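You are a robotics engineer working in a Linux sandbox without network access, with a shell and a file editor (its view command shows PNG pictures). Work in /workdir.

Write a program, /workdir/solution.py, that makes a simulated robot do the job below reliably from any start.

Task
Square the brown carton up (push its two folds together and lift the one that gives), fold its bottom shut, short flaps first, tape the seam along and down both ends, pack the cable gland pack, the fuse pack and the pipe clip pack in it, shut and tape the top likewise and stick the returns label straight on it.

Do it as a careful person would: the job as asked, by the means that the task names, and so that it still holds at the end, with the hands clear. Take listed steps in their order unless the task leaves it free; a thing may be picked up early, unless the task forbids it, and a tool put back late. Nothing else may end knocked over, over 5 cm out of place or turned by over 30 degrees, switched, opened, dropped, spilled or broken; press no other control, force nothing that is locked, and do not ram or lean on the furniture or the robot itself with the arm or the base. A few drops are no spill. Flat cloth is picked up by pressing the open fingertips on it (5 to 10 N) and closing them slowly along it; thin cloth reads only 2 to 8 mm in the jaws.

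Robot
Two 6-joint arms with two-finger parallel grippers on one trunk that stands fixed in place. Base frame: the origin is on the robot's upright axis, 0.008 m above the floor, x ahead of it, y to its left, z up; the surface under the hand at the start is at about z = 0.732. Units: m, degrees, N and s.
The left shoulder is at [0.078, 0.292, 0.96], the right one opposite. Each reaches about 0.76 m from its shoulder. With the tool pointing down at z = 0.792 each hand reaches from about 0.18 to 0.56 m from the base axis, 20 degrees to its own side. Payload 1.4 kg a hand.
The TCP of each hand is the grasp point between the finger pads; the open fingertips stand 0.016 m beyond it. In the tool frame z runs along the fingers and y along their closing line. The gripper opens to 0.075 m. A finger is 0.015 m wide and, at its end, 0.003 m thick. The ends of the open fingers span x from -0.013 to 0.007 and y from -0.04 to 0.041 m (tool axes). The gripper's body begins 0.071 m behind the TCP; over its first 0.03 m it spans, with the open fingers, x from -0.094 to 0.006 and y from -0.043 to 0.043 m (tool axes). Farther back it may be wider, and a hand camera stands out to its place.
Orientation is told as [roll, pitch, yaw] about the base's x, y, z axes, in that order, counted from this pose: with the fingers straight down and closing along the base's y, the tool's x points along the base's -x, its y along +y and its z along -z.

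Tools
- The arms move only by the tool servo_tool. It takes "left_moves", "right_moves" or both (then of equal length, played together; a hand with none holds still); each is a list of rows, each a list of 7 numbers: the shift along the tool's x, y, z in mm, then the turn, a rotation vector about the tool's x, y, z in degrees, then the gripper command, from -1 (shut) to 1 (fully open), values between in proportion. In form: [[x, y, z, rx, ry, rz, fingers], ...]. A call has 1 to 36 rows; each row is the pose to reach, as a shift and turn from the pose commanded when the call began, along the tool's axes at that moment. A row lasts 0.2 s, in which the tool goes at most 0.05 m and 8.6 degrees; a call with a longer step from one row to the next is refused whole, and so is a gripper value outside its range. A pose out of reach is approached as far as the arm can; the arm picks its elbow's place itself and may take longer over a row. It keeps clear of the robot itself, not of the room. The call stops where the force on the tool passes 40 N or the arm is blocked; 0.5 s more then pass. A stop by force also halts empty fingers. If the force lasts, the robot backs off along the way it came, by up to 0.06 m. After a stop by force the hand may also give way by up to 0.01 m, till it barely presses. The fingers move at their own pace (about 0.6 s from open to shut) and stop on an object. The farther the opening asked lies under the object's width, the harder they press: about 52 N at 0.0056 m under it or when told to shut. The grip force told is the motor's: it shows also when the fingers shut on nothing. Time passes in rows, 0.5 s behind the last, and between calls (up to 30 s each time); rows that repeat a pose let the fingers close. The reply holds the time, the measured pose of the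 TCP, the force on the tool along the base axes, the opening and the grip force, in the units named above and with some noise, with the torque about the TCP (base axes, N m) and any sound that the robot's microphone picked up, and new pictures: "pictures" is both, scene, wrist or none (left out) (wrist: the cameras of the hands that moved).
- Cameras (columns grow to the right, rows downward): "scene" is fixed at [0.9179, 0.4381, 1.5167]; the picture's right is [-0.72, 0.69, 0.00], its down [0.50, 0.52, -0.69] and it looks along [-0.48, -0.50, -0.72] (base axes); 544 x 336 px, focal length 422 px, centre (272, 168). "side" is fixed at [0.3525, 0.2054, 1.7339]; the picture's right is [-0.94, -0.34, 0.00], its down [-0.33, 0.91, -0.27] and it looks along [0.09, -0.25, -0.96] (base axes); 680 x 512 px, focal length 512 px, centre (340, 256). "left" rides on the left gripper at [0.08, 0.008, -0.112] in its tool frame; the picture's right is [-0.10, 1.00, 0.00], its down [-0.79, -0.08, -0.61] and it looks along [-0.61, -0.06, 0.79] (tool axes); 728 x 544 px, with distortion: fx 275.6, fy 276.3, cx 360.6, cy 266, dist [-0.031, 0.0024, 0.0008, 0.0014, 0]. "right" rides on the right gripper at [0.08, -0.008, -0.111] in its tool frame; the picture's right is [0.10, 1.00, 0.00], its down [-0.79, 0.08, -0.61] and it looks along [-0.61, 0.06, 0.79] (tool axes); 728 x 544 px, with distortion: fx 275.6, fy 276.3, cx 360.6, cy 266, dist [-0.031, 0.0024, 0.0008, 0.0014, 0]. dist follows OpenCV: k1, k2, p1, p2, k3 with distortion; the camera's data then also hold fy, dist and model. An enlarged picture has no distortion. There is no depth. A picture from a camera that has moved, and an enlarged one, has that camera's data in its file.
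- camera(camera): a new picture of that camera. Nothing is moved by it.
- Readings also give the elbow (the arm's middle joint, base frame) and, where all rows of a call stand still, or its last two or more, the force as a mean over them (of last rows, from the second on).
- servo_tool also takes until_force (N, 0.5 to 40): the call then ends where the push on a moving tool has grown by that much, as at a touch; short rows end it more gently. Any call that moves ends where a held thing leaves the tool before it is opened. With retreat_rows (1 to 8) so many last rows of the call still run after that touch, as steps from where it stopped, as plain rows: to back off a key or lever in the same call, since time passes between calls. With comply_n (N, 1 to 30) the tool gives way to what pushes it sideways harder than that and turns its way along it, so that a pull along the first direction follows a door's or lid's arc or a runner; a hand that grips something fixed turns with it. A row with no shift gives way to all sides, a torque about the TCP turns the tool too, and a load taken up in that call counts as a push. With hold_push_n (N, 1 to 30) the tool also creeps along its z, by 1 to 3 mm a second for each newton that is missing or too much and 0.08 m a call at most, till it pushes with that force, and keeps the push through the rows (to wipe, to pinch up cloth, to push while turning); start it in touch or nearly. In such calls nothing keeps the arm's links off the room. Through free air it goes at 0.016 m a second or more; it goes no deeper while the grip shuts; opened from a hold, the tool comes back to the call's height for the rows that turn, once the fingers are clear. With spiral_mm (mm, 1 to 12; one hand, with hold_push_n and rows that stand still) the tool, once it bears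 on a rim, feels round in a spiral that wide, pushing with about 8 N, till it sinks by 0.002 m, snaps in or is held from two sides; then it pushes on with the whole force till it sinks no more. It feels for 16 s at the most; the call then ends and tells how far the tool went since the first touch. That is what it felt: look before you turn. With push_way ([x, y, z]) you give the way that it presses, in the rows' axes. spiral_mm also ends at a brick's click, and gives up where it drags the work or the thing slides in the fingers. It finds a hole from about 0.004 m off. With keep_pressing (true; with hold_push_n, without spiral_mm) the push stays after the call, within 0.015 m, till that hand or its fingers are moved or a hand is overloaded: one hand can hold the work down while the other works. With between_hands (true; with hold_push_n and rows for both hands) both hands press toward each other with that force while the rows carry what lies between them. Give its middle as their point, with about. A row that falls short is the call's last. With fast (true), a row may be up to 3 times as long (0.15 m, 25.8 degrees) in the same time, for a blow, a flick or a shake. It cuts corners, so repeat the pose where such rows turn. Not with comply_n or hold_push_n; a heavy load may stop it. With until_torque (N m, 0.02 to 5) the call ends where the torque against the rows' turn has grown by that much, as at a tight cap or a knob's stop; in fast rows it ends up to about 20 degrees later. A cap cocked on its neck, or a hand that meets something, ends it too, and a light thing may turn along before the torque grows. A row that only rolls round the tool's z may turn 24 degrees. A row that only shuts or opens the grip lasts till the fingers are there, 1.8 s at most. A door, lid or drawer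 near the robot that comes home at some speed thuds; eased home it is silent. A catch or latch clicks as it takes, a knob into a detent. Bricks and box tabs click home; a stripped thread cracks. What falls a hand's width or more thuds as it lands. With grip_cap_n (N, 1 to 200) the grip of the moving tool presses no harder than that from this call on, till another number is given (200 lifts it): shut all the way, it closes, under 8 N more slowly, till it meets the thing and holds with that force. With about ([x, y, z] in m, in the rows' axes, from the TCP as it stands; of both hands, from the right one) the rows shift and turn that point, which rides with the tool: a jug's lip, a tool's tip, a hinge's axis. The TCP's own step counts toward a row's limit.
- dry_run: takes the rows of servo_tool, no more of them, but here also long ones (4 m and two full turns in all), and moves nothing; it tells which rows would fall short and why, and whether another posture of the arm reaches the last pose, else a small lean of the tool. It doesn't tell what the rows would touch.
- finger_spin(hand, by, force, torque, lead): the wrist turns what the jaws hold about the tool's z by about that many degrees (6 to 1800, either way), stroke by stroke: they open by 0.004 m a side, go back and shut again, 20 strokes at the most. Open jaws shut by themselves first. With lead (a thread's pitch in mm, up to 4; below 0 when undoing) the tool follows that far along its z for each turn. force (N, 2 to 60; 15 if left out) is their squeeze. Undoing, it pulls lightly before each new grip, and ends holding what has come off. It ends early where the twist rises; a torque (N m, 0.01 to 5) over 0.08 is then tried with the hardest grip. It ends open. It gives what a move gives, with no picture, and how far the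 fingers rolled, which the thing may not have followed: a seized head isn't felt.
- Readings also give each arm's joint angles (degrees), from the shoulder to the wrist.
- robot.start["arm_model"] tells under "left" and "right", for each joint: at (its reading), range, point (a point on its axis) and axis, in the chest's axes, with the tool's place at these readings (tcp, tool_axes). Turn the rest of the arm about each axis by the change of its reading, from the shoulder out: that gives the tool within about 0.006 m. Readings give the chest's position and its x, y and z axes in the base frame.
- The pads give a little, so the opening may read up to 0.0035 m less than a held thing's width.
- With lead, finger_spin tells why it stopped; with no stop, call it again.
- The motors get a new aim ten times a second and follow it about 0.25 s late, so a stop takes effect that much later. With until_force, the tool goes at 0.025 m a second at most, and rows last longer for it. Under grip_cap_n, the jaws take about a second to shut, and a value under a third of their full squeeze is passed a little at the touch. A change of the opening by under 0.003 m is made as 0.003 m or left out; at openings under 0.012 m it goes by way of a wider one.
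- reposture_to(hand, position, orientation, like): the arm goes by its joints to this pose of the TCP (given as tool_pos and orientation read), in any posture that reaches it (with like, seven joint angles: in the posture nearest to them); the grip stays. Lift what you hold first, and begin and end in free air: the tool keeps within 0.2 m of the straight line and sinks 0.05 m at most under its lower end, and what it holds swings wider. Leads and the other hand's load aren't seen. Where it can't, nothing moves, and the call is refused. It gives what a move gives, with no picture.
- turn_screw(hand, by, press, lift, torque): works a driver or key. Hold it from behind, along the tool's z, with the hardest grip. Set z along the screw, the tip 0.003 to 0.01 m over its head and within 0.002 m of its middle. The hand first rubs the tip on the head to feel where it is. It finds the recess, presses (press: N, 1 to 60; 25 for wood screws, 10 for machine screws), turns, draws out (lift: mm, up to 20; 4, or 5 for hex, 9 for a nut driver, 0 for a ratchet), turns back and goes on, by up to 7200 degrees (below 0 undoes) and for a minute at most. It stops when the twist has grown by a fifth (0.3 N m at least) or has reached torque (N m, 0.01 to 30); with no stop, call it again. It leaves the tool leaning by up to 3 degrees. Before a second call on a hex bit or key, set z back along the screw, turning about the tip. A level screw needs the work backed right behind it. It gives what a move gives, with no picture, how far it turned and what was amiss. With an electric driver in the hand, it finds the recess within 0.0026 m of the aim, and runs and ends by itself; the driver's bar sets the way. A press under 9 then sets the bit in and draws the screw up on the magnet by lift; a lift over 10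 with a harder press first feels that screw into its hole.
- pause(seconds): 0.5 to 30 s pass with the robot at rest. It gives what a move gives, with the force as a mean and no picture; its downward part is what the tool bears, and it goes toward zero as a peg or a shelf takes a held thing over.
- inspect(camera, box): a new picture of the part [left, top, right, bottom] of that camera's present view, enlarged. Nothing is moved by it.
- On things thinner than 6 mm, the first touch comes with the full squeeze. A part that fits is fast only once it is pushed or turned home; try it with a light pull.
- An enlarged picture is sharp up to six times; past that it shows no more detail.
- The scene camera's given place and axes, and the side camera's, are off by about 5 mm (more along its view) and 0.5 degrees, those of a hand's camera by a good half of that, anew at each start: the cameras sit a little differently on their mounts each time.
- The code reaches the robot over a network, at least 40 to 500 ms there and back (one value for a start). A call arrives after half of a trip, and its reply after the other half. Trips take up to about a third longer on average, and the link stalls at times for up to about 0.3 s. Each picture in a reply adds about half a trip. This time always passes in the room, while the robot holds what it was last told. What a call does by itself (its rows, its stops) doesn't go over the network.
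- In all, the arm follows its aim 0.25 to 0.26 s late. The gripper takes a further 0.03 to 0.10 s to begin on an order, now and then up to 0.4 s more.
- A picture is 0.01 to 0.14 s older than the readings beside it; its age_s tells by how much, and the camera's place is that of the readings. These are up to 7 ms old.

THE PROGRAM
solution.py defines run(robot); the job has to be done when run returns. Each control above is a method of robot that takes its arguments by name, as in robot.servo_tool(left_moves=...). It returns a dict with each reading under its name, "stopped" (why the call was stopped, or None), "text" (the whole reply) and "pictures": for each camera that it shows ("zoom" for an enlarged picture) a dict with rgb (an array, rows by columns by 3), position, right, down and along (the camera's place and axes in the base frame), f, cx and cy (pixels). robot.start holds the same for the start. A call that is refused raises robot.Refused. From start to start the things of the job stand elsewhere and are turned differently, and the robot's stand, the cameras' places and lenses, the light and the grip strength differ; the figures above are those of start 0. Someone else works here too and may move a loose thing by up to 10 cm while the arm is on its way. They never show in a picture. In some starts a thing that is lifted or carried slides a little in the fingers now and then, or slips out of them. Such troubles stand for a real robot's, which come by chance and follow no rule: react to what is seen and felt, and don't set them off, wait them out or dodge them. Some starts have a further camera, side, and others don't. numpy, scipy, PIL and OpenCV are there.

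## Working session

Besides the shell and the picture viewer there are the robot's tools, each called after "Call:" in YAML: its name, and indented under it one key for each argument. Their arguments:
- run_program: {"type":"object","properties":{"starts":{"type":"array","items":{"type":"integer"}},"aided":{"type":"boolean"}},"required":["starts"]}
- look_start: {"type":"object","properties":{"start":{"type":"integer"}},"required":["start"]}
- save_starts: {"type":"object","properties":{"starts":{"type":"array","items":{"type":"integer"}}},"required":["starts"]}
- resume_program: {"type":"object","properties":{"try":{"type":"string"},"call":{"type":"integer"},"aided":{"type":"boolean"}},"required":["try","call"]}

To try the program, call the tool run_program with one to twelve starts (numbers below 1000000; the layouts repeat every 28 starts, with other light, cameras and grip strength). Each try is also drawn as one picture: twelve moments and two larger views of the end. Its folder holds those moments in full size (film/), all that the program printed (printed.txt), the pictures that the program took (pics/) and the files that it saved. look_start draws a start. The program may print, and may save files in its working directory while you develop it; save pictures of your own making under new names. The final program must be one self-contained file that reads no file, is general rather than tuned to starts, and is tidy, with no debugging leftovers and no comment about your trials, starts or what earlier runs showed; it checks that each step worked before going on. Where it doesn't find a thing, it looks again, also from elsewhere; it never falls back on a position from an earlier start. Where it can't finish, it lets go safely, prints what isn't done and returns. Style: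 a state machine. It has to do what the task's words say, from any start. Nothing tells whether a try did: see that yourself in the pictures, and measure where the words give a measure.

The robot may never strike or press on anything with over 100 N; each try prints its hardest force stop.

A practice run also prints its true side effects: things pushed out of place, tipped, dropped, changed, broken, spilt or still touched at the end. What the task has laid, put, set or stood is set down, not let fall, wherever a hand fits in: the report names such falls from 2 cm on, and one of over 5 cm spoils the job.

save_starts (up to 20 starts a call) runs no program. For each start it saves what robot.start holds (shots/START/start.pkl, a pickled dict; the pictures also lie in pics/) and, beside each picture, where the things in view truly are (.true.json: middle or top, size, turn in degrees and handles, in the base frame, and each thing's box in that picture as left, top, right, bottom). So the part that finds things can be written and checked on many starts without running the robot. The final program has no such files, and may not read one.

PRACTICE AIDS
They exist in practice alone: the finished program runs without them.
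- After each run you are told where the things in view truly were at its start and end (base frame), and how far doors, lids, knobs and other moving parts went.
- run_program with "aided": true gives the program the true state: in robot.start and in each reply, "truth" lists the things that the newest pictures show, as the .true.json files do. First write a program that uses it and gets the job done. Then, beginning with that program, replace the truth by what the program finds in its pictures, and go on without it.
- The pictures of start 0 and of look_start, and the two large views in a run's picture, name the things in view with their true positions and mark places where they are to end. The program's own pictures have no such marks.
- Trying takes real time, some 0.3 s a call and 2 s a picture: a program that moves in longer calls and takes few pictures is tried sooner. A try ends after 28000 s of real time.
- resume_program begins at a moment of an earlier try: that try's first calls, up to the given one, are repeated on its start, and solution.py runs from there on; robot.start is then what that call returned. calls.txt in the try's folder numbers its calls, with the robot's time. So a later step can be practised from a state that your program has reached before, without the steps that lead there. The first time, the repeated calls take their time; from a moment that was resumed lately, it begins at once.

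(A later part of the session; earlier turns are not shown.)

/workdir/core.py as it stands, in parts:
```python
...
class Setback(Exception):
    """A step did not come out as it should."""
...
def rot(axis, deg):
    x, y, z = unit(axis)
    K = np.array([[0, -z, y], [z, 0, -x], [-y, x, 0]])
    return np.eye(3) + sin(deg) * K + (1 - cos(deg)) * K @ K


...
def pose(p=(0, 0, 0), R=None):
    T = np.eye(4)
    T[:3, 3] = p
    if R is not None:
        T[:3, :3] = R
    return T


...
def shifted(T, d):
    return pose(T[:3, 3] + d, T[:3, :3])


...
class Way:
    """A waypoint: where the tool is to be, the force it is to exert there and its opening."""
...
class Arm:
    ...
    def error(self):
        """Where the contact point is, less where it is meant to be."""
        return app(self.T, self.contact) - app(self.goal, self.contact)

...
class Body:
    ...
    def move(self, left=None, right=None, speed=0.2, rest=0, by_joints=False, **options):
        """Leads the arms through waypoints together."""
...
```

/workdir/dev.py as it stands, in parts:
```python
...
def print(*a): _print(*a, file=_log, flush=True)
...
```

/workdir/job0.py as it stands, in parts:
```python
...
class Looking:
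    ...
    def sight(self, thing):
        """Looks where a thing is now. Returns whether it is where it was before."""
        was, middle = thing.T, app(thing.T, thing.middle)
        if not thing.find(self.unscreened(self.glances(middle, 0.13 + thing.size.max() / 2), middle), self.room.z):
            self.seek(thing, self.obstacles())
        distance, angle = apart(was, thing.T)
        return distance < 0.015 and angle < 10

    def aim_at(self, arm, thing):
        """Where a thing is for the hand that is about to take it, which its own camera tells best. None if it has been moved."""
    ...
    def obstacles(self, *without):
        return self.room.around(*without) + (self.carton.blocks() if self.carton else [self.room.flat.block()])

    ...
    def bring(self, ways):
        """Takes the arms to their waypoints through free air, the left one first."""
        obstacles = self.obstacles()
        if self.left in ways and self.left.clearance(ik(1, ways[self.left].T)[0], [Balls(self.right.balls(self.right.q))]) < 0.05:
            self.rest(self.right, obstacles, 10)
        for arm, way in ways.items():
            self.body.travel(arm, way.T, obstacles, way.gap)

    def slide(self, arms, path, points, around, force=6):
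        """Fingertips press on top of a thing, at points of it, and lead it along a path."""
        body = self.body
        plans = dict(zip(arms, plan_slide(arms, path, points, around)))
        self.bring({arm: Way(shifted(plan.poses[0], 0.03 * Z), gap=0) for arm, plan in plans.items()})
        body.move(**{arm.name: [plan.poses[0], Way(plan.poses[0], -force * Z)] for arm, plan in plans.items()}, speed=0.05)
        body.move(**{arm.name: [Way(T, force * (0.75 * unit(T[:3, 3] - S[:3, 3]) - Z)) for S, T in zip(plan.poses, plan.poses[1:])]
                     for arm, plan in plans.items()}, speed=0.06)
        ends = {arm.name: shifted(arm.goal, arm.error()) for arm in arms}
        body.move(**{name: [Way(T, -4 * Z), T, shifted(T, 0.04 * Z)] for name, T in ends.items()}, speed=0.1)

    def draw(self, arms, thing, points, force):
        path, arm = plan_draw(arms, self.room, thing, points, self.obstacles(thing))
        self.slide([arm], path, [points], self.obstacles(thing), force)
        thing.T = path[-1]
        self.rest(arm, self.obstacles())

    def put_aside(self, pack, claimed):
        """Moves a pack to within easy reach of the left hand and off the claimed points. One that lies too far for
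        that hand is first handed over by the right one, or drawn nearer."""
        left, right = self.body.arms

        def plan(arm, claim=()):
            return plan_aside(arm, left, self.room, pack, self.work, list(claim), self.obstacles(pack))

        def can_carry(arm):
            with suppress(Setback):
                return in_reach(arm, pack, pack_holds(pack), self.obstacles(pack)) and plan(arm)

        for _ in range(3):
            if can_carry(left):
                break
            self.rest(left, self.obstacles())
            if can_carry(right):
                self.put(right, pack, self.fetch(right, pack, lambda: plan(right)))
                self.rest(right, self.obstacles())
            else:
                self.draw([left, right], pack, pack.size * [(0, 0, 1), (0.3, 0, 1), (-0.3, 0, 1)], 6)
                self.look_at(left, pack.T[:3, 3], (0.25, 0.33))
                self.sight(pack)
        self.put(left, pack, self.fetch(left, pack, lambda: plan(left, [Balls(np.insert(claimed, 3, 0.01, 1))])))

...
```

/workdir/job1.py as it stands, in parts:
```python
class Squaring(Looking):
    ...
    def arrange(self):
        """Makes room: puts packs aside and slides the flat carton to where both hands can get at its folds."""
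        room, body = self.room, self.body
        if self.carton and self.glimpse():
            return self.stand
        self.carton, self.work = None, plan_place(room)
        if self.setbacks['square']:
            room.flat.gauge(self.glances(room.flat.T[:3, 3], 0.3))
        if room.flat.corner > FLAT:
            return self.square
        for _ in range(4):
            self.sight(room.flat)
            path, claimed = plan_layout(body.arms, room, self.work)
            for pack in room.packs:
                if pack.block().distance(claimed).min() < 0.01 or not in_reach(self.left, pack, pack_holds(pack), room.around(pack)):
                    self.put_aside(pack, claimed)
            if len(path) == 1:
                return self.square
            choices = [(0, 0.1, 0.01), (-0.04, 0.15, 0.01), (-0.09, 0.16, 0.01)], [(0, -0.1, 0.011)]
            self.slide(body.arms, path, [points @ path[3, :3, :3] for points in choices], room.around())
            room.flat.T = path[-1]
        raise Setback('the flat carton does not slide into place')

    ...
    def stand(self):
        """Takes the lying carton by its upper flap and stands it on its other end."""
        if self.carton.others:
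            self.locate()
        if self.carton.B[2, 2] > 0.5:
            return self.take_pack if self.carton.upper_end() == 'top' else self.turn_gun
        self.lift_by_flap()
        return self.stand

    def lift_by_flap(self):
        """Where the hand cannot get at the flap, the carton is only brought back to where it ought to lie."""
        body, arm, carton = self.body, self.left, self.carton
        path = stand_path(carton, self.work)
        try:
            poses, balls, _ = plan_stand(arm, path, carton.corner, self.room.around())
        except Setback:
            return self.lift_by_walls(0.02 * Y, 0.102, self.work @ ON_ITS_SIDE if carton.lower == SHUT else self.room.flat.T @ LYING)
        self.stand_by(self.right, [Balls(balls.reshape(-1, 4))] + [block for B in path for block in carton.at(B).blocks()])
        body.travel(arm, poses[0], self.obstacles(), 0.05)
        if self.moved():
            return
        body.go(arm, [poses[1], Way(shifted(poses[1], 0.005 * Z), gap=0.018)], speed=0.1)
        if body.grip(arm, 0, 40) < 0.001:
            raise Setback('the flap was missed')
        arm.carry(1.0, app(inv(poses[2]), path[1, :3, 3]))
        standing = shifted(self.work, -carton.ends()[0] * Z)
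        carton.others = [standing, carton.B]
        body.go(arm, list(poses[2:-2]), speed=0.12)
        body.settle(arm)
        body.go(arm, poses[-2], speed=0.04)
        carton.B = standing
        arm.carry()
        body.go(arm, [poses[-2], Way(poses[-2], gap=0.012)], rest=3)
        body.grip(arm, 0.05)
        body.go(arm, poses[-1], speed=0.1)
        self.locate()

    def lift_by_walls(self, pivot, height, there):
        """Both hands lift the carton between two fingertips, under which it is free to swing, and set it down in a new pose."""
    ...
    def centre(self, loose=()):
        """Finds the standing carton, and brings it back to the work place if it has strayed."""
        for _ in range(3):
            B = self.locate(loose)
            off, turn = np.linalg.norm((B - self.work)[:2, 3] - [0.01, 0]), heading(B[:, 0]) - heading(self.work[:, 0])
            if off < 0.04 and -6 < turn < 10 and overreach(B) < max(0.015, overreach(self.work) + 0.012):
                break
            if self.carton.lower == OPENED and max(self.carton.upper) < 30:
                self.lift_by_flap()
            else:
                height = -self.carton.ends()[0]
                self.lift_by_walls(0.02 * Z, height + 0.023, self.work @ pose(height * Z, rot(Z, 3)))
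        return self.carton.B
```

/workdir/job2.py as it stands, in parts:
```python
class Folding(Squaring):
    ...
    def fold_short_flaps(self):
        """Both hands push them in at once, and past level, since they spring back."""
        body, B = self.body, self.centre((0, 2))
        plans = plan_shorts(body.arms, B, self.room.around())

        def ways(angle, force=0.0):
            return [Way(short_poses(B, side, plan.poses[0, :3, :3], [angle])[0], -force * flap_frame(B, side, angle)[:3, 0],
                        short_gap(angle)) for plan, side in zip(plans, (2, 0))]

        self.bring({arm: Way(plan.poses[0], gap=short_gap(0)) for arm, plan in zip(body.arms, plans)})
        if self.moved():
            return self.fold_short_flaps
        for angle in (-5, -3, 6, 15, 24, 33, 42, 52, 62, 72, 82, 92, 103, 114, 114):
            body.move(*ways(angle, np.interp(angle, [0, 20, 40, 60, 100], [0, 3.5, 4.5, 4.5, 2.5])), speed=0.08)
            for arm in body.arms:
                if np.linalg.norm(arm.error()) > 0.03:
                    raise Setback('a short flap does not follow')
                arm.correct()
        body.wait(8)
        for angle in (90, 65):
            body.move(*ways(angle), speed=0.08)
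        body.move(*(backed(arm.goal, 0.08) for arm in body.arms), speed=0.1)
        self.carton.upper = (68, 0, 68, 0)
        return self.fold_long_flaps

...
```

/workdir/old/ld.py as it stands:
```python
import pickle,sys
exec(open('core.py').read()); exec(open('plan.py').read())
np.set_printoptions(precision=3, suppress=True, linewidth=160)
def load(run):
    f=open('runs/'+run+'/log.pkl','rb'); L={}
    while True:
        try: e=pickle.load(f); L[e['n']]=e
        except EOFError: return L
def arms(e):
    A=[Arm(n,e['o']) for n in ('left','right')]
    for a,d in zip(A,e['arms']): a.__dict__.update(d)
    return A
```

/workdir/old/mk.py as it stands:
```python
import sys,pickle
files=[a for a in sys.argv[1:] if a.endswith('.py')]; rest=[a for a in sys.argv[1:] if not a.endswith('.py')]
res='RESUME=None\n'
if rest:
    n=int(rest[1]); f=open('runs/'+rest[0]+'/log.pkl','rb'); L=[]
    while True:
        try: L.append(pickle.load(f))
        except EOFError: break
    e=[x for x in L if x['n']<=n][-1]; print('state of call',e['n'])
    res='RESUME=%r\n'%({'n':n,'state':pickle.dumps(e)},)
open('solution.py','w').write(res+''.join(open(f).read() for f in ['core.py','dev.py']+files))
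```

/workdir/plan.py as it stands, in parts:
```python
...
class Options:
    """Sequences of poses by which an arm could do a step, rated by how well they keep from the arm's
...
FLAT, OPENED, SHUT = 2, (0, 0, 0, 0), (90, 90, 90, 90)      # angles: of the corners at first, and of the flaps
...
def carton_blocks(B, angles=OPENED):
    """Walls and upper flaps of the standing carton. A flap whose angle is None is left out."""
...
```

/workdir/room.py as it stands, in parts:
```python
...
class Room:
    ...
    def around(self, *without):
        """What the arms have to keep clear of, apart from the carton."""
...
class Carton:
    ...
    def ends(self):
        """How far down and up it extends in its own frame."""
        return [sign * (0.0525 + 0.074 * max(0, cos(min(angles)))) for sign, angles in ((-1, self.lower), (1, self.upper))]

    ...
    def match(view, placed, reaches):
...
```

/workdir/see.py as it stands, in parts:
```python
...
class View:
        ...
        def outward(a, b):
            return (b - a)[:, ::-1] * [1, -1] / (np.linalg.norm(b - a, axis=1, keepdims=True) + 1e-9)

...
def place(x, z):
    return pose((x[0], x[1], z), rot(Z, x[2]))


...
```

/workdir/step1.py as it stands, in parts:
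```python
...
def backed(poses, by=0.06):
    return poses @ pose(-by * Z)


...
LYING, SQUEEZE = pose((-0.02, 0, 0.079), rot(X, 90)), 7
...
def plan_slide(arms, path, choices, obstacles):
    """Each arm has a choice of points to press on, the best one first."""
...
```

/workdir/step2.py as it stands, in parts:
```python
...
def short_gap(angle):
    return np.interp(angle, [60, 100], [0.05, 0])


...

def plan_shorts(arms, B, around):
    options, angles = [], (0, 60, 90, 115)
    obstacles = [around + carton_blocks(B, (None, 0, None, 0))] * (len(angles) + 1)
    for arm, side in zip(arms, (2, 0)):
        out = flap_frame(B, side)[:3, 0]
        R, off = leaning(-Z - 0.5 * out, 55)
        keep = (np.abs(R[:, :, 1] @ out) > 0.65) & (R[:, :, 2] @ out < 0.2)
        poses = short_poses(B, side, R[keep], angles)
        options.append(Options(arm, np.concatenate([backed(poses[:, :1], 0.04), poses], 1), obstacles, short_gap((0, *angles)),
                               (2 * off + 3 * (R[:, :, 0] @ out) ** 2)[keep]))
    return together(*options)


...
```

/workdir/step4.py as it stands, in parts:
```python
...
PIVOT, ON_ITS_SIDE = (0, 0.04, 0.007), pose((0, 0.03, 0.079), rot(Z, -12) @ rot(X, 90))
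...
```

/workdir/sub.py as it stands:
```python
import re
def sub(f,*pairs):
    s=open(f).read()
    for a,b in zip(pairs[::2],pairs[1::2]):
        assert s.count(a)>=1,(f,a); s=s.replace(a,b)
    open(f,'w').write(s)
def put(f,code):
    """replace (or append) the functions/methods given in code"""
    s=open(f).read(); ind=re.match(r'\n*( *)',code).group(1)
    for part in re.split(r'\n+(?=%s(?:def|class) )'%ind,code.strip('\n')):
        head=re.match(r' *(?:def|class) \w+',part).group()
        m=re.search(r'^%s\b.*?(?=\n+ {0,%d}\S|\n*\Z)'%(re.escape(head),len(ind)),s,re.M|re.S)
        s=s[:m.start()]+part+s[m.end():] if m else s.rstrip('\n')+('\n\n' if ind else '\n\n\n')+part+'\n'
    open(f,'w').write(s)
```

```bash
cd /workdir && cat > e.py <<'E'
from sub import *
sub('job0.py','''    def slide(self, arms, path, points, around, force=6):
        """Fingertips press on top of a thing, at points of it, and lead it along a path."""
        body = self.body
        plans = dict(zip(arms, plan_slide(arms, path, points, around)))
        self.bring({arm: Way(shifted(plan.poses[0], 0.03 * Z), gap=0) for arm, plan in plans.items()})
''','''    def slide(self, arms, thing, path, points, around, force=6):
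        """Fingertips press on top of a thing, at points of it, and lead it along a path, if it is still where that begins."""
        body = self.body
        plans = dict(zip(arms, plan_slide(arms, path, points, around)))
        above = {arm: Way(shifted(plan.poses[0], 0.03 * Z), gap=0) for arm, plan in plans.items()}
        self.bring(above)
        if self.aim_at(arms[0], thing) is None:
            return
        self.bring(above)
''','''        body.move(**{name: [Way(T, -4 * Z), T, shifted(T, 0.04 * Z)] for name, T in ends.items()}, speed=0.1)
''','''        body.move(**{name: [Way(T, -4 * Z), T, shifted(T, 0.04 * Z)] for name, T in ends.items()}, speed=0.1)
        thing.T = path[-1]
''','''        self.slide([arm], path, [points], self.obstacles(thing), force)
        thing.T = path[-1]
''','''        self.slide([arm], thing, path, [points], self.obstacles(thing), force)
''','''        for _ in range(3):
            if can_carry(left):''','''        for _ in range(4):
            if can_carry(left):''')
sub('job1.py','''            self.slide(body.arms, path, [points @ path[3, :3, :3] for points in choices], room.around())
            room.flat.T = path[-1]
''','''            self.slide(body.arms, room.flat, path, [points @ path[3, :3, :3] for points in choices], room.around())
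''','''        for _ in range(4):
            self.sight(room.flat)''','''        for _ in range(5):
            self.sight(room.flat)''','''        self.lift_by_flap()
        return self.stand

    def lift_by_flap(self):
        """Where the hand cannot get at the flap, the carton is only brought back to where it ought to lie."""
''','''        self.lift_by_flap(0.02 * Y, 0.102, self.work @ ON_ITS_SIDE if self.carton.lower == SHUT else self.room.flat.T @ LYING)
        return self.stand

    def lift_by_flap(self, *otherwise):
        """Stands the carton at the work place. Where the hand cannot get at the flap, it is lifted by its walls instead."""
''','''            return self.lift_by_walls(0.02 * Y, 0.102, self.work @ ON_ITS_SIDE if carton.lower == SHUT else self.room.flat.T @ LYING)
''','''            return self.lift_by_walls(*otherwise)
''','''            if self.carton.lower == OPENED and max(self.carton.upper) < 30:
                self.lift_by_flap()
            else:
                height = -self.carton.ends()[0]
                self.lift_by_walls(0.02 * Z, height + 0.023, self.work @ pose(height * Z, rot(Z, 3)))
''','''            lift = self.lift_by_flap if self.carton.lower == OPENED and max(self.carton.upper) < 30 else self.lift_by_walls
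            height = -self.carton.ends()[0]
            lift(0.02 * Z, height + 0.023, self.work @ pose(height * Z, rot(Z, 3)))
''')
E
python3 e.py; grep -n "def travel" -A42 core.py; grep -n "def correct" -A10 core.py; grep -n "def flap_frame" -A12 room.py; grep -n "def carton_blocks" -A22 room.py
```

```text
457:    def travel(self, arm, T, obstacles, gap=None):
458-        """Takes an arm to T through free air."""
459-        poses = arm.route(T, obstacles, self.other(arm), max(arm.gap, gap or 0))
460-        if poses is None:
461-            raise Setback('no free way for the %s arm' % arm.name)
462-        if arm.adrift:
463-            self.anchor(arm)
464-        self.go(arm, [Way(P, gap=gap) for P in poses], by_joints=True)
465-
466-    def settle(self, *arms, within=0.002, blocked=(), tries=3):
467-        """Corrects the arms until their contact points are where they are meant to be. Returns whether they are."""
468-        for left in range(tries, -1, -1):
469-            off = [arm for arm in arms if
470-                   np.linalg.norm(arm.error() - sum((d * (d @ arm.error()) for d in blocked), np.zeros(3))) > within]
471-            if not off or not left:
472-                return not off
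473-            for arm in off:
474-                arm.correct(blocked)
475-            self.move(**{arm.name: Way(arm.goal, arm.force) for arm in off})
476-
477-    def grip(self, arm, gap, cap=200):
478-        self.go(arm, Way(arm.goal, arm.force, gap), rest=7, grip_cap_n=cap)
479-        return arm.gap
480-
481-    def wait(self, seconds):
482-        self.take(self.robot.pause(seconds=seconds))
483-
484-    def anchor(self, arm):
485-        """Rows count from an arm's last command. When a call has ended early that is in doubt, so it is given one outright."""
486-        T, arm.adrift = arm.limited(arm.told), True
487-        angles = Rotation.from_matrix(T[:3, :3] @ DOWN).as_euler('xyz', degrees=True)
488-        with suppress(self.robot.Refused):
489-            self.take(self.robot.reposture_to(hand=arm.name, position=T[:3, 3].tolist(), orientation=angles.tolist(), like=list(arm.joints)))
490-            arm.command, arm.adrift = T, False
344:    def correct(self, blocked=()):
345-        """Works the remaining error into the next command, except along blocked directions."""
346-        goal = shifted(self.goal, sum((d * (d @ self.error()) for d in blocked), np.zeros(3)))
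347-        miss = ik(self.sign, goal)[0] - self.q
348-        off = np.abs(miss) > 0.12
349-        self.trim = np.clip(self.trim + 0.8 * miss * off, -MOST_TRIM, MOST_TRIM)
350-        self.lead = np.where(off & (miss * self.lead < 0), 0.5 * np.sign(miss), self.lead)
351-
352-    def resistance(self, direction):
353-        """The force that the contact point meets along a direction, reckoned from how far it lags."""
354-        levers = self.levers(self.q, self.contact)
```

```bash
cd /workdir && grep -n "def flap_frame" -A12 *.py | grep -v solution | cut -d- -f3- ; grep -n "def carton_blocks" -A16 *.py | grep -v solution| cut -d- -f3-; grep -n "^class Carton" -A110 room.py | cut -d- -f2-
```

```text
plan.py:102:def flap_frame(B, side, angle=0.0, corner=90.0):
    """The frame of an upper flap: origin on its hinge, z toward its edge, x out of its outer face. B is the
    carton's frame, with x along the seam toward the right. Sides count from there: 0 and 2 are the short ones."""
    if side % 2:
        hinge = pose((0.075 * cos(corner), 0.075 * sin(corner), 0.0505), rot(Z, 90))
    else:
        hinge = pose((0.11, 0, 0.047), rot(Z, corner - 90))
    return B @ np.diag([-1, -1, 1, 1] if side > 1 else [1] * 4) @ hinge @ pose((BOARD / 2, 0, 0), rot(Y, -angle))


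def carton_pieces(B, upper=OPENED, lower=OPENED, corner=90.0):
    """The corners of the walls and flaps."""
    pieces = []

plan.py:124:def carton_blocks(B, angles=OPENED):
    """Walls and upper flaps of the standing carton. A flap whose angle is None is left out."""
    blocks = []
    for side, angle in enumerate(angles):
        span = LENGTH if side % 2 else WIDTH
        blocks.append(Block(flap_frame(B, side), (BOARD, span, 0.175), (0, 0, -0.0875)))
        if angle is not None:
            blocks.append(Block(flap_frame(B, side, angle), (BOARD, span, FLAP), (0, 0, FLAP / 2)))
    return blocks


def rim(length, width, z=0.0):
    """Points all round a rectangle."""
    t = np.linspace(-0.5, 0.5, 9)
    return np.array([p for a in t for b in (-0.5, 0.5) for p in ((a * length, b * width, z), (b * length, a * width, z))])



221:class Carton:
    """The opened carton: its frame, the angle at its corners and the angles of its upper and lower flaps. From
    being lifted until it is seen again, there are other poses in which it may have come to rest. Likewise its
    flaps may have sprung up after a setback."""

    def __init__(self, B, corner=90.0, upper=OPENED, lower=OPENED):
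        self.B, self.corner, self.upper, self.lower = B, corner, upper, lower
        self.others, self.sprung = [], False

    def pieces(self):
        return carton_pieces(self.B, self.upper, self.lower, self.corner)

    def ends(self):
        """How far down and up it extends in its own frame."""
        return [sign * (0.0525 + 0.074 * max(0, cos(min(angles)))) for sign, angles in ((-1, self.lower), (1, self.upper))]

    def with_flaps(self, angles):
        """The angles of the upper flaps, with some of them changed."""
        return [angles.get(side, angle) for side, angle in enumerate(self.upper)]

    def upper_end(self):
        return 'top' if self.lower == SHUT else 'bottom'

    def at(self, B):
        return Carton(B, self.corner, self.upper, self.lower)

    def postures(self, T):
        """The four ways in which it can rest at a place of the table with its seam level."""
        corners = cuboid((0, 0.158, np.ptp(self.ends())))
        return [T @ pose(-(corners @ R[2]).min() * Z, R) @ pose(-np.mean(self.ends()) * Z) for R in (rot(X, 90 * k) for k in range(4))]

    def agreement(self, views):
        """How well the bottom's tape shows where it should. The outline alone is much the same either way up."""
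        contrasts = []
        for view, (out, strip) in product(views, TAPE_STRIPS):
            if self.lower == SHUT and unit(app(inv(self.B), view.T[:3, 3]) - strip.mean(0)) @ out > 0.25:
                orange, seen = view.read('orange', app(self.B, [strip + y * Y for y in (-0.048, 0, 0.048)]))
                contrasts += list((orange[1] - orange[::2].max(0))[seen.all(0)])
        return max(0, sum(contrasts)) / (len(contrasts) + 6)

    def blocks(self):
        """One block round the carton and its flaps."""
        foot, top = self.ends()
        top = max(top, 0.115 * self.sprung)
        return [Block(self.B, (0.228 + WIDTH * abs(cos(self.corner)), 0.008 + WIDTH * sin(self.corner), top - foot), (top + foot) / 2 * Z)]

    def find(self, views, loose):
        """Fits the carton to the views, near where it was or else up to a hand's width from there. Returns the
        share of its outline that agrees, or 0 if that is too small."""
        loose = list(loose)

        def state(x):
            upper = np.array(self.upper, float)
            upper[loose] = x[4:]
            return pose((*x[:2], self.B[2, 3]), rot(Z, x[2]) @ self.B[:3, :3]), upper, self.lower, x[3]

        def refined(x):
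            return fit(views, lambda x: carton_pieces(*state(x)), 'brown', [*x, self.corner, *np.array(self.upper)[loose]],
                       [0.02, 0.02, 10, 6] + [12] * len(loose), (0.024, 0.012, 0.006, 0.004))

        x, share = refined([*self.B[:2, 3], 0])
        if share < 0.75:
            pieces = [piece - self.B[:3, 3] for piece in self.pieces()]
            other = refined(search(views, pieces, 'brown', self.B[:3, 3], 0.12, 0.015, range(-35, 36, 7))[1])
            x, share = max((x, share), other, key=lambda found: found[1])
        if share > 0.55:
            self.B, self.upper, _, self.corner = state(x)
        return share * (share > 0.55)


# ---------------------------------------------------------------- calibration

def nudge(x):
    return pose(x[:3], Rotation.from_rotvec(x[3:], degrees=True).as_matrix())


Shot = namedtuple('Shot', 'camera tool view')


def calibrate(shots, pieces, guess):
    """Finds the errors of the arms and of the camera mounts under which all shots show the flat carton in
    one place. Returns them with that place (x, y, yaw, z), and corrects the shots' views."""
    signs, cameras = {'left': 1, 'right': -1}, sorted({shot.camera for shot in shots})
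    spread = np.array([1, 1, 1, 2, 2, 2, 0.004, 0.004, 0.004] * 2 + [0.003, 0.003, 0.004, 0.4, 0.4, 0.4] * len(cameras)
                      + [0.05, 0.05, 10, 0.01])
    x = start = np.r_[np.zeros(len(spread) - 4), guess]
    seats = np.array([inv(shot.tool) @ shot.view.T for shot in shots])
    taken = {name: [shot.camera == name for shot in shots] for name in signs}
    joints = {name: ik(signs[name], np.array([shot.tool for shot in shots])[taken[name]])[0] for name in signs}

    def unpack(x):
        errors = {name: (v[:6], v[6:]) for name, v in zip(signs, x[:18].reshape(2, 9))}
        mounts = {camera: nudge(v) for camera, v in zip(cameras, x[18:-4].reshape(-1, 6))}
        tools = np.tile(pose(), (len(shots), 1, 1))
        for name, (offset, shift) in errors.items():
            tools[taken[name]] = pose(shift) @ fk(signs[name], joints[name] + offset)[0]
        poses = tools @ seats @ [mounts[shot.camera] for shot in shots]
        return errors, mounts, poses, app(place(x[-4:], x[-1]), pieces)

    def match(view, placed, reaches):
        def shape(v):
            return app(view.T @ nudge(v) @ inv(view.T), placed)

        v, share = fit([view], shape, 'brown', np.zeros(6), [0.02] * 3 + [6] * 3, reaches)
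        rays, ends, _ = view.edges(shape(v), 'brown', 0.004)
        good = (np.abs(misses(view.T, np.concatenate(shape(v)), rays, ends)) < 0.002) & (share > 0.6)
        return rays[good], ends[good]

    def off(x):
        poses, placed = unpack(x)[2:]
        return np.concatenate([misses(T, np.concatenate(placed), *seen) for T, seen in zip(poses, found)])
```

```bash
cd /workdir && cat > e.py <<'E'
from sub import *
sub('step2.py','''def plan_shorts(arms, B, around):
    options, angles = [], (0, 60, 90, 115)
    obstacles = [around + carton_blocks(B, (None, 0, None, 0))] * (len(angles) + 1)
''','''def plan_shorts(arms, B, lean, around):
    """The outer fingers come down well outside the flaps, which may lean outward."""
    options, angles = [], (lean - 10, 0, 60, 90, 115)
    obstacles = [around + carton_blocks(B, (None, 0, None, 0))] * len(angles)
''','''        options.append(Options(arm, np.concatenate([backed(poses[:, :1], 0.04), poses], 1), obstacles, short_gap((0, *angles)),
                               (2 * off + 3 * (R[:, :, 0] @ out) ** 2)[keep]))
''','''        poses[:, 0] = backed(poses[:, 0], 0.04)
        options.append(Options(arm, poses, obstacles, short_gap(angles), (2 * off + 3 * (R[:, :, 0] @ out) ** 2)[keep]))
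''')
sub('job2.py','''        plans = plan_shorts(body.arms, B, self.room.around())
''','''        lean = min(0, *self.carton.upper[::2])
        plans = plan_shorts(body.arms, B, lean, self.room.around())
''','''for angle in (-5, -3, 6,''','''for angle in (lean - 5, -3, 6,''','''                if np.linalg.norm(arm.error()) > 0.03:
                    raise Setback('a short flap''','''                if np.linalg.norm(arm.error()) > (0.03 if angle > -5 else 0.013):
                    raise Setback('a short flap''')
E
python3 e.py
python3 - <<'E'
import glob,re
out=[]
for f in sorted(glob.glob('runs/1[2-5]?_start*/log.txt')):
    prev=''
    for l in open(f):
        if re.match(r'\s+\d+ fold_short_flaps',l) and prev.startswith('~'):
            es=[sum(int(x)**2 for x in m.split(','))**.5 for m in re.findall(r' e (\S+)',l)]
            out.append((round(max(es)),f.split('/')[1],l.split()[0],prev.split()[-5]))
        prev=l
out.sort(reverse=True); print(len(out),out[:12])
E
./da all 2>&1 | tail -32 | cut -c1-150
```

```text
72 [(20, '157_start419', '273', 'c90'), (6, '134_start88', '550', 'lbf=90'), (6, '124_start86', '516', 'lbf=90'), (6, '124_start78', '493', 'lbf=90'), (5, '157_start424', '501', 'lbf=90'), (5, '137_start104', '638', 'lbf=90'), (5, '134_start94', '182', 'wall'), (5, '124_start80', '533', 'lbf=90'), (5, '124_start77', '515', 'lbf=90'), (4, '144_start96', '144', 'wall'), (4, '144_start108', '499', 'lbf=90'), (4, '124_start81', '499', 'lbf=90')]
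0 [('stand', 2177), ('<lambda>', 2799)]TypeError('lift_by_flap() takes 2 positional arguments but 5 were given');1 [('stand', 2177), ('<lambda>', 2799
```

```bash
cd /workdir && cat drystub.py da; cat dry.py | head -60
```

```text
@patch(Looking)
def put_aside(old,s,pack,c): OUT.append('aside'+pack.name[0]+'2'*bool(s.carton)); return old(s,pack,c)
@patch(Looking)
def slide(old,s,arms,*a): OUT.append('slide%d'%len(arms)); return old(s,arms,*a)

Labelling.shows_white=lambda *a:False; Thing.refine=lambda s,v,z,g,p=0:(1,place(g,z))
class _V:
    def read(s,c,p): return np.ones(p.shape[:-1]),np.ones(p.shape[:-1],bool)
Eyes.view=lambda *a,**k:_V()

@patch(Squaring)
def lift_by_flap(old,s):
    p=plan_stand(s.left,stand_path(s.carton,s.work),90,s.room.around()); OUT.append('st%d:%.1f'%(s.carton.lower==SHUT,p.cost)); return old(s)

if os.environ.get('J'):
    @patch(Squaring)
    def stand(old,s):
        if s.carton.B[2,2]>0.5:
            r=np.random.default_rng(int(1e4*s.room.flat.T[0,3])+len(OUT)); a=r.integers(8)*45; t=r.choice([-8,0,8]); d=float(os.environ['J'])
            s.carton.B=shifted(s.carton.B,d*rot(Z,a)@X)@pose(R=rot(Z,t)); OUT.clear(); OUT.append('(%s y%.0f)'%(fmt(s.carton.B[:2,3],1000),heading(s.carton.B[:,0])))
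        return old(s)
#!/bin/sh
python3 dry.py "$@" | sed 's/check_label ok [0-9]*s//; s/st[01]:[012]\.[0-9]//g; s/aside. //g; s/slide2 //; s/reach([a-z_]* r -[0-9])//g; s/SETBACK //' | tr '\n' ';' | tr -s ' ' | cut -c1-2500
"""dry.py RUN state [as] | dry.py L[,L..]|all [dz] : run the job with perfect arms and eyes"""
import os; os.environ['OMP_NUM_THREADS']='1'
exec(open('ld.py').read())
OUT=[]
def play(s,rows,options):
    for a in rows[0]:
        a.T=a.told=a.goal; a.command=rows[-1][a][0]; a.q=ik(a.sign,a.T)[0]
        a.gap=max(a.order,getattr(a,'width',0))
        if a.order>0.011: a.width=0; a.gap=a.order
        l=leeway(a.sign,np.array([r[a][0] for r in rows])).min()
        if l<0.01: OUT.append('reach(%s %s %.0f)'%([f for f in traceback.extract_stack() if f.name not in ('play','move','go')][-1].name,a.name[0],l))
    s.heard='rip'+' snap'*(traceback.extract_stack()[-4].name=='finish_tape' and traceback.extract_stack()[-3].name=='go'); return True
Body.play=play; Body.wait=lambda s,t:None
def grip(s,arm,gap,cap=200):
    f=sys._getframe(1).f_locals; arm.order=gap
    arm.width=(f['load'].width if 'load' in f else 0.004) if gap==0 else 0; arm.gap=max(gap,arm.width); return arm.gap
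Body.grip=grip
Eyes.view=lambda *a,**k:None; Eyes.close_ups=lambda *a:[]; Looking.glances=lambda *a:[]
Carton.find=Thing.find=lambda *a,**k:True; Thing.find_hold=lambda s,*a:a[2]
if os.path.exists('drystub.py'): exec(open('drystub.py').read())
def go(job,name,until=()):
    OUT.clear(); st=getattr(job,name); t=time.time()
    try:
        while st and st.__name__ not in until: name=st.__name__; st=st()
        r='ok'
    except Setback as e: r='SETBACK %s %s'%(e,'>'.join(dict.fromkeys(f.name for f in traceback.extract_tb(e.__traceback__)[2:] if f.name[0] not in '<_')))
    return '%s %s %.0fs %s'%(name,r,time.time()-t,' '.join(dict.fromkeys(OUT)))
def fresh(L,dz=0):
    class R: start=pickle.load(open(glob.glob('shots/*/start.pkl')[0],'rb'))
    job=Job(R); job.room=room=upgrade(loads(open('lay.pkl','rb').read())[L]); dz=0.737+dz-room.z; room.z+=dz
    for t in [room.flat,room.gun,room.label,room.leaflet]+room.packs: t.T=shifted(t.T,dz*Z)
    for a in job.body.arms: a.goal=a.T=a.told=a.command=fk(a.sign,REST)[0]; a.q=REST
    return job
def resumed(run,name):
    job=state(run,name.split('#')[0],int((name+'#0').split('#')[1]))['job']; upgrade(job.room); job.carton and job.carton.__dict__.setdefault('sprung',False); [setattr(a,'adrift',False) for a in job.body.arms]
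    job.__dict__.setdefault('lost', None); job.torn=False; job.setbacks=Counter(); job.__dict__.setdefault('done', {'pack the ' + p.name for p in job.__dict__.get('packed', [])}); job.body.__dict__.setdefault('trail',[])
    for a in job.body.arms: a.width=a.gap*(a.order==0)
    return job
def one(a):
    try: return '%d %s'%(a[0],go(fresh(*a),'arrange'))
    except Exception: return '%d %s'%(a[0],str([(f.name,f.lineno) for f in traceback.extract_tb(sys.exc_info()[2])][-2:])+repr(sys.exc_info()[1]))
if __name__=='__main__' and len(sys.argv)>1:
    A=sys.argv[1:]
    if '_' in A[0]:
        print(go(resumed(*A[:2]),A[-1].split('#')[0]))
    else:
        import multiprocessing as mp
        with mp.Pool() as p: print('\n'.join(p.map(one,[(L,float((A+[0])[1])) for L in (sorted(loads(open('lay.pkl','rb').read())) if A[0]=='all' else map(int,A[0].split(',')))],1)))
```

```bash
cd /workdir && sed -i 's/def lift_by_flap(old,s):/def lift_by_flap(old,s,*a):/; s/p.cost)); return old(s)/p.cost)); return old(s,*a)/' drystub.py && ./da all
```

```text
0 ;1 ;2 ;3 ;4 ;5 ;6 ;7 ;8 st0:6.3 ;9 ;10 ;11 ;12 ;13 ;14 ;15 ;16 ;17 st0:3.0 ;18 ;19 ;20 ;21 ;22 ;23 ;24 ;25 ;26 ;27 slide1 ;31 ;55 slide1 ;57 ;66 ;69 st0:3.6 asidep2;71 st0:4.5 ;90 st0:5.0 st1:3.4;290 ;294 ;304 st0:3.2 ;
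```

```bash
cd /workdir && python3 mk.py && df -h . | tail -1
```

```text
/dev/vda        252G   16G   66G  20% /
```

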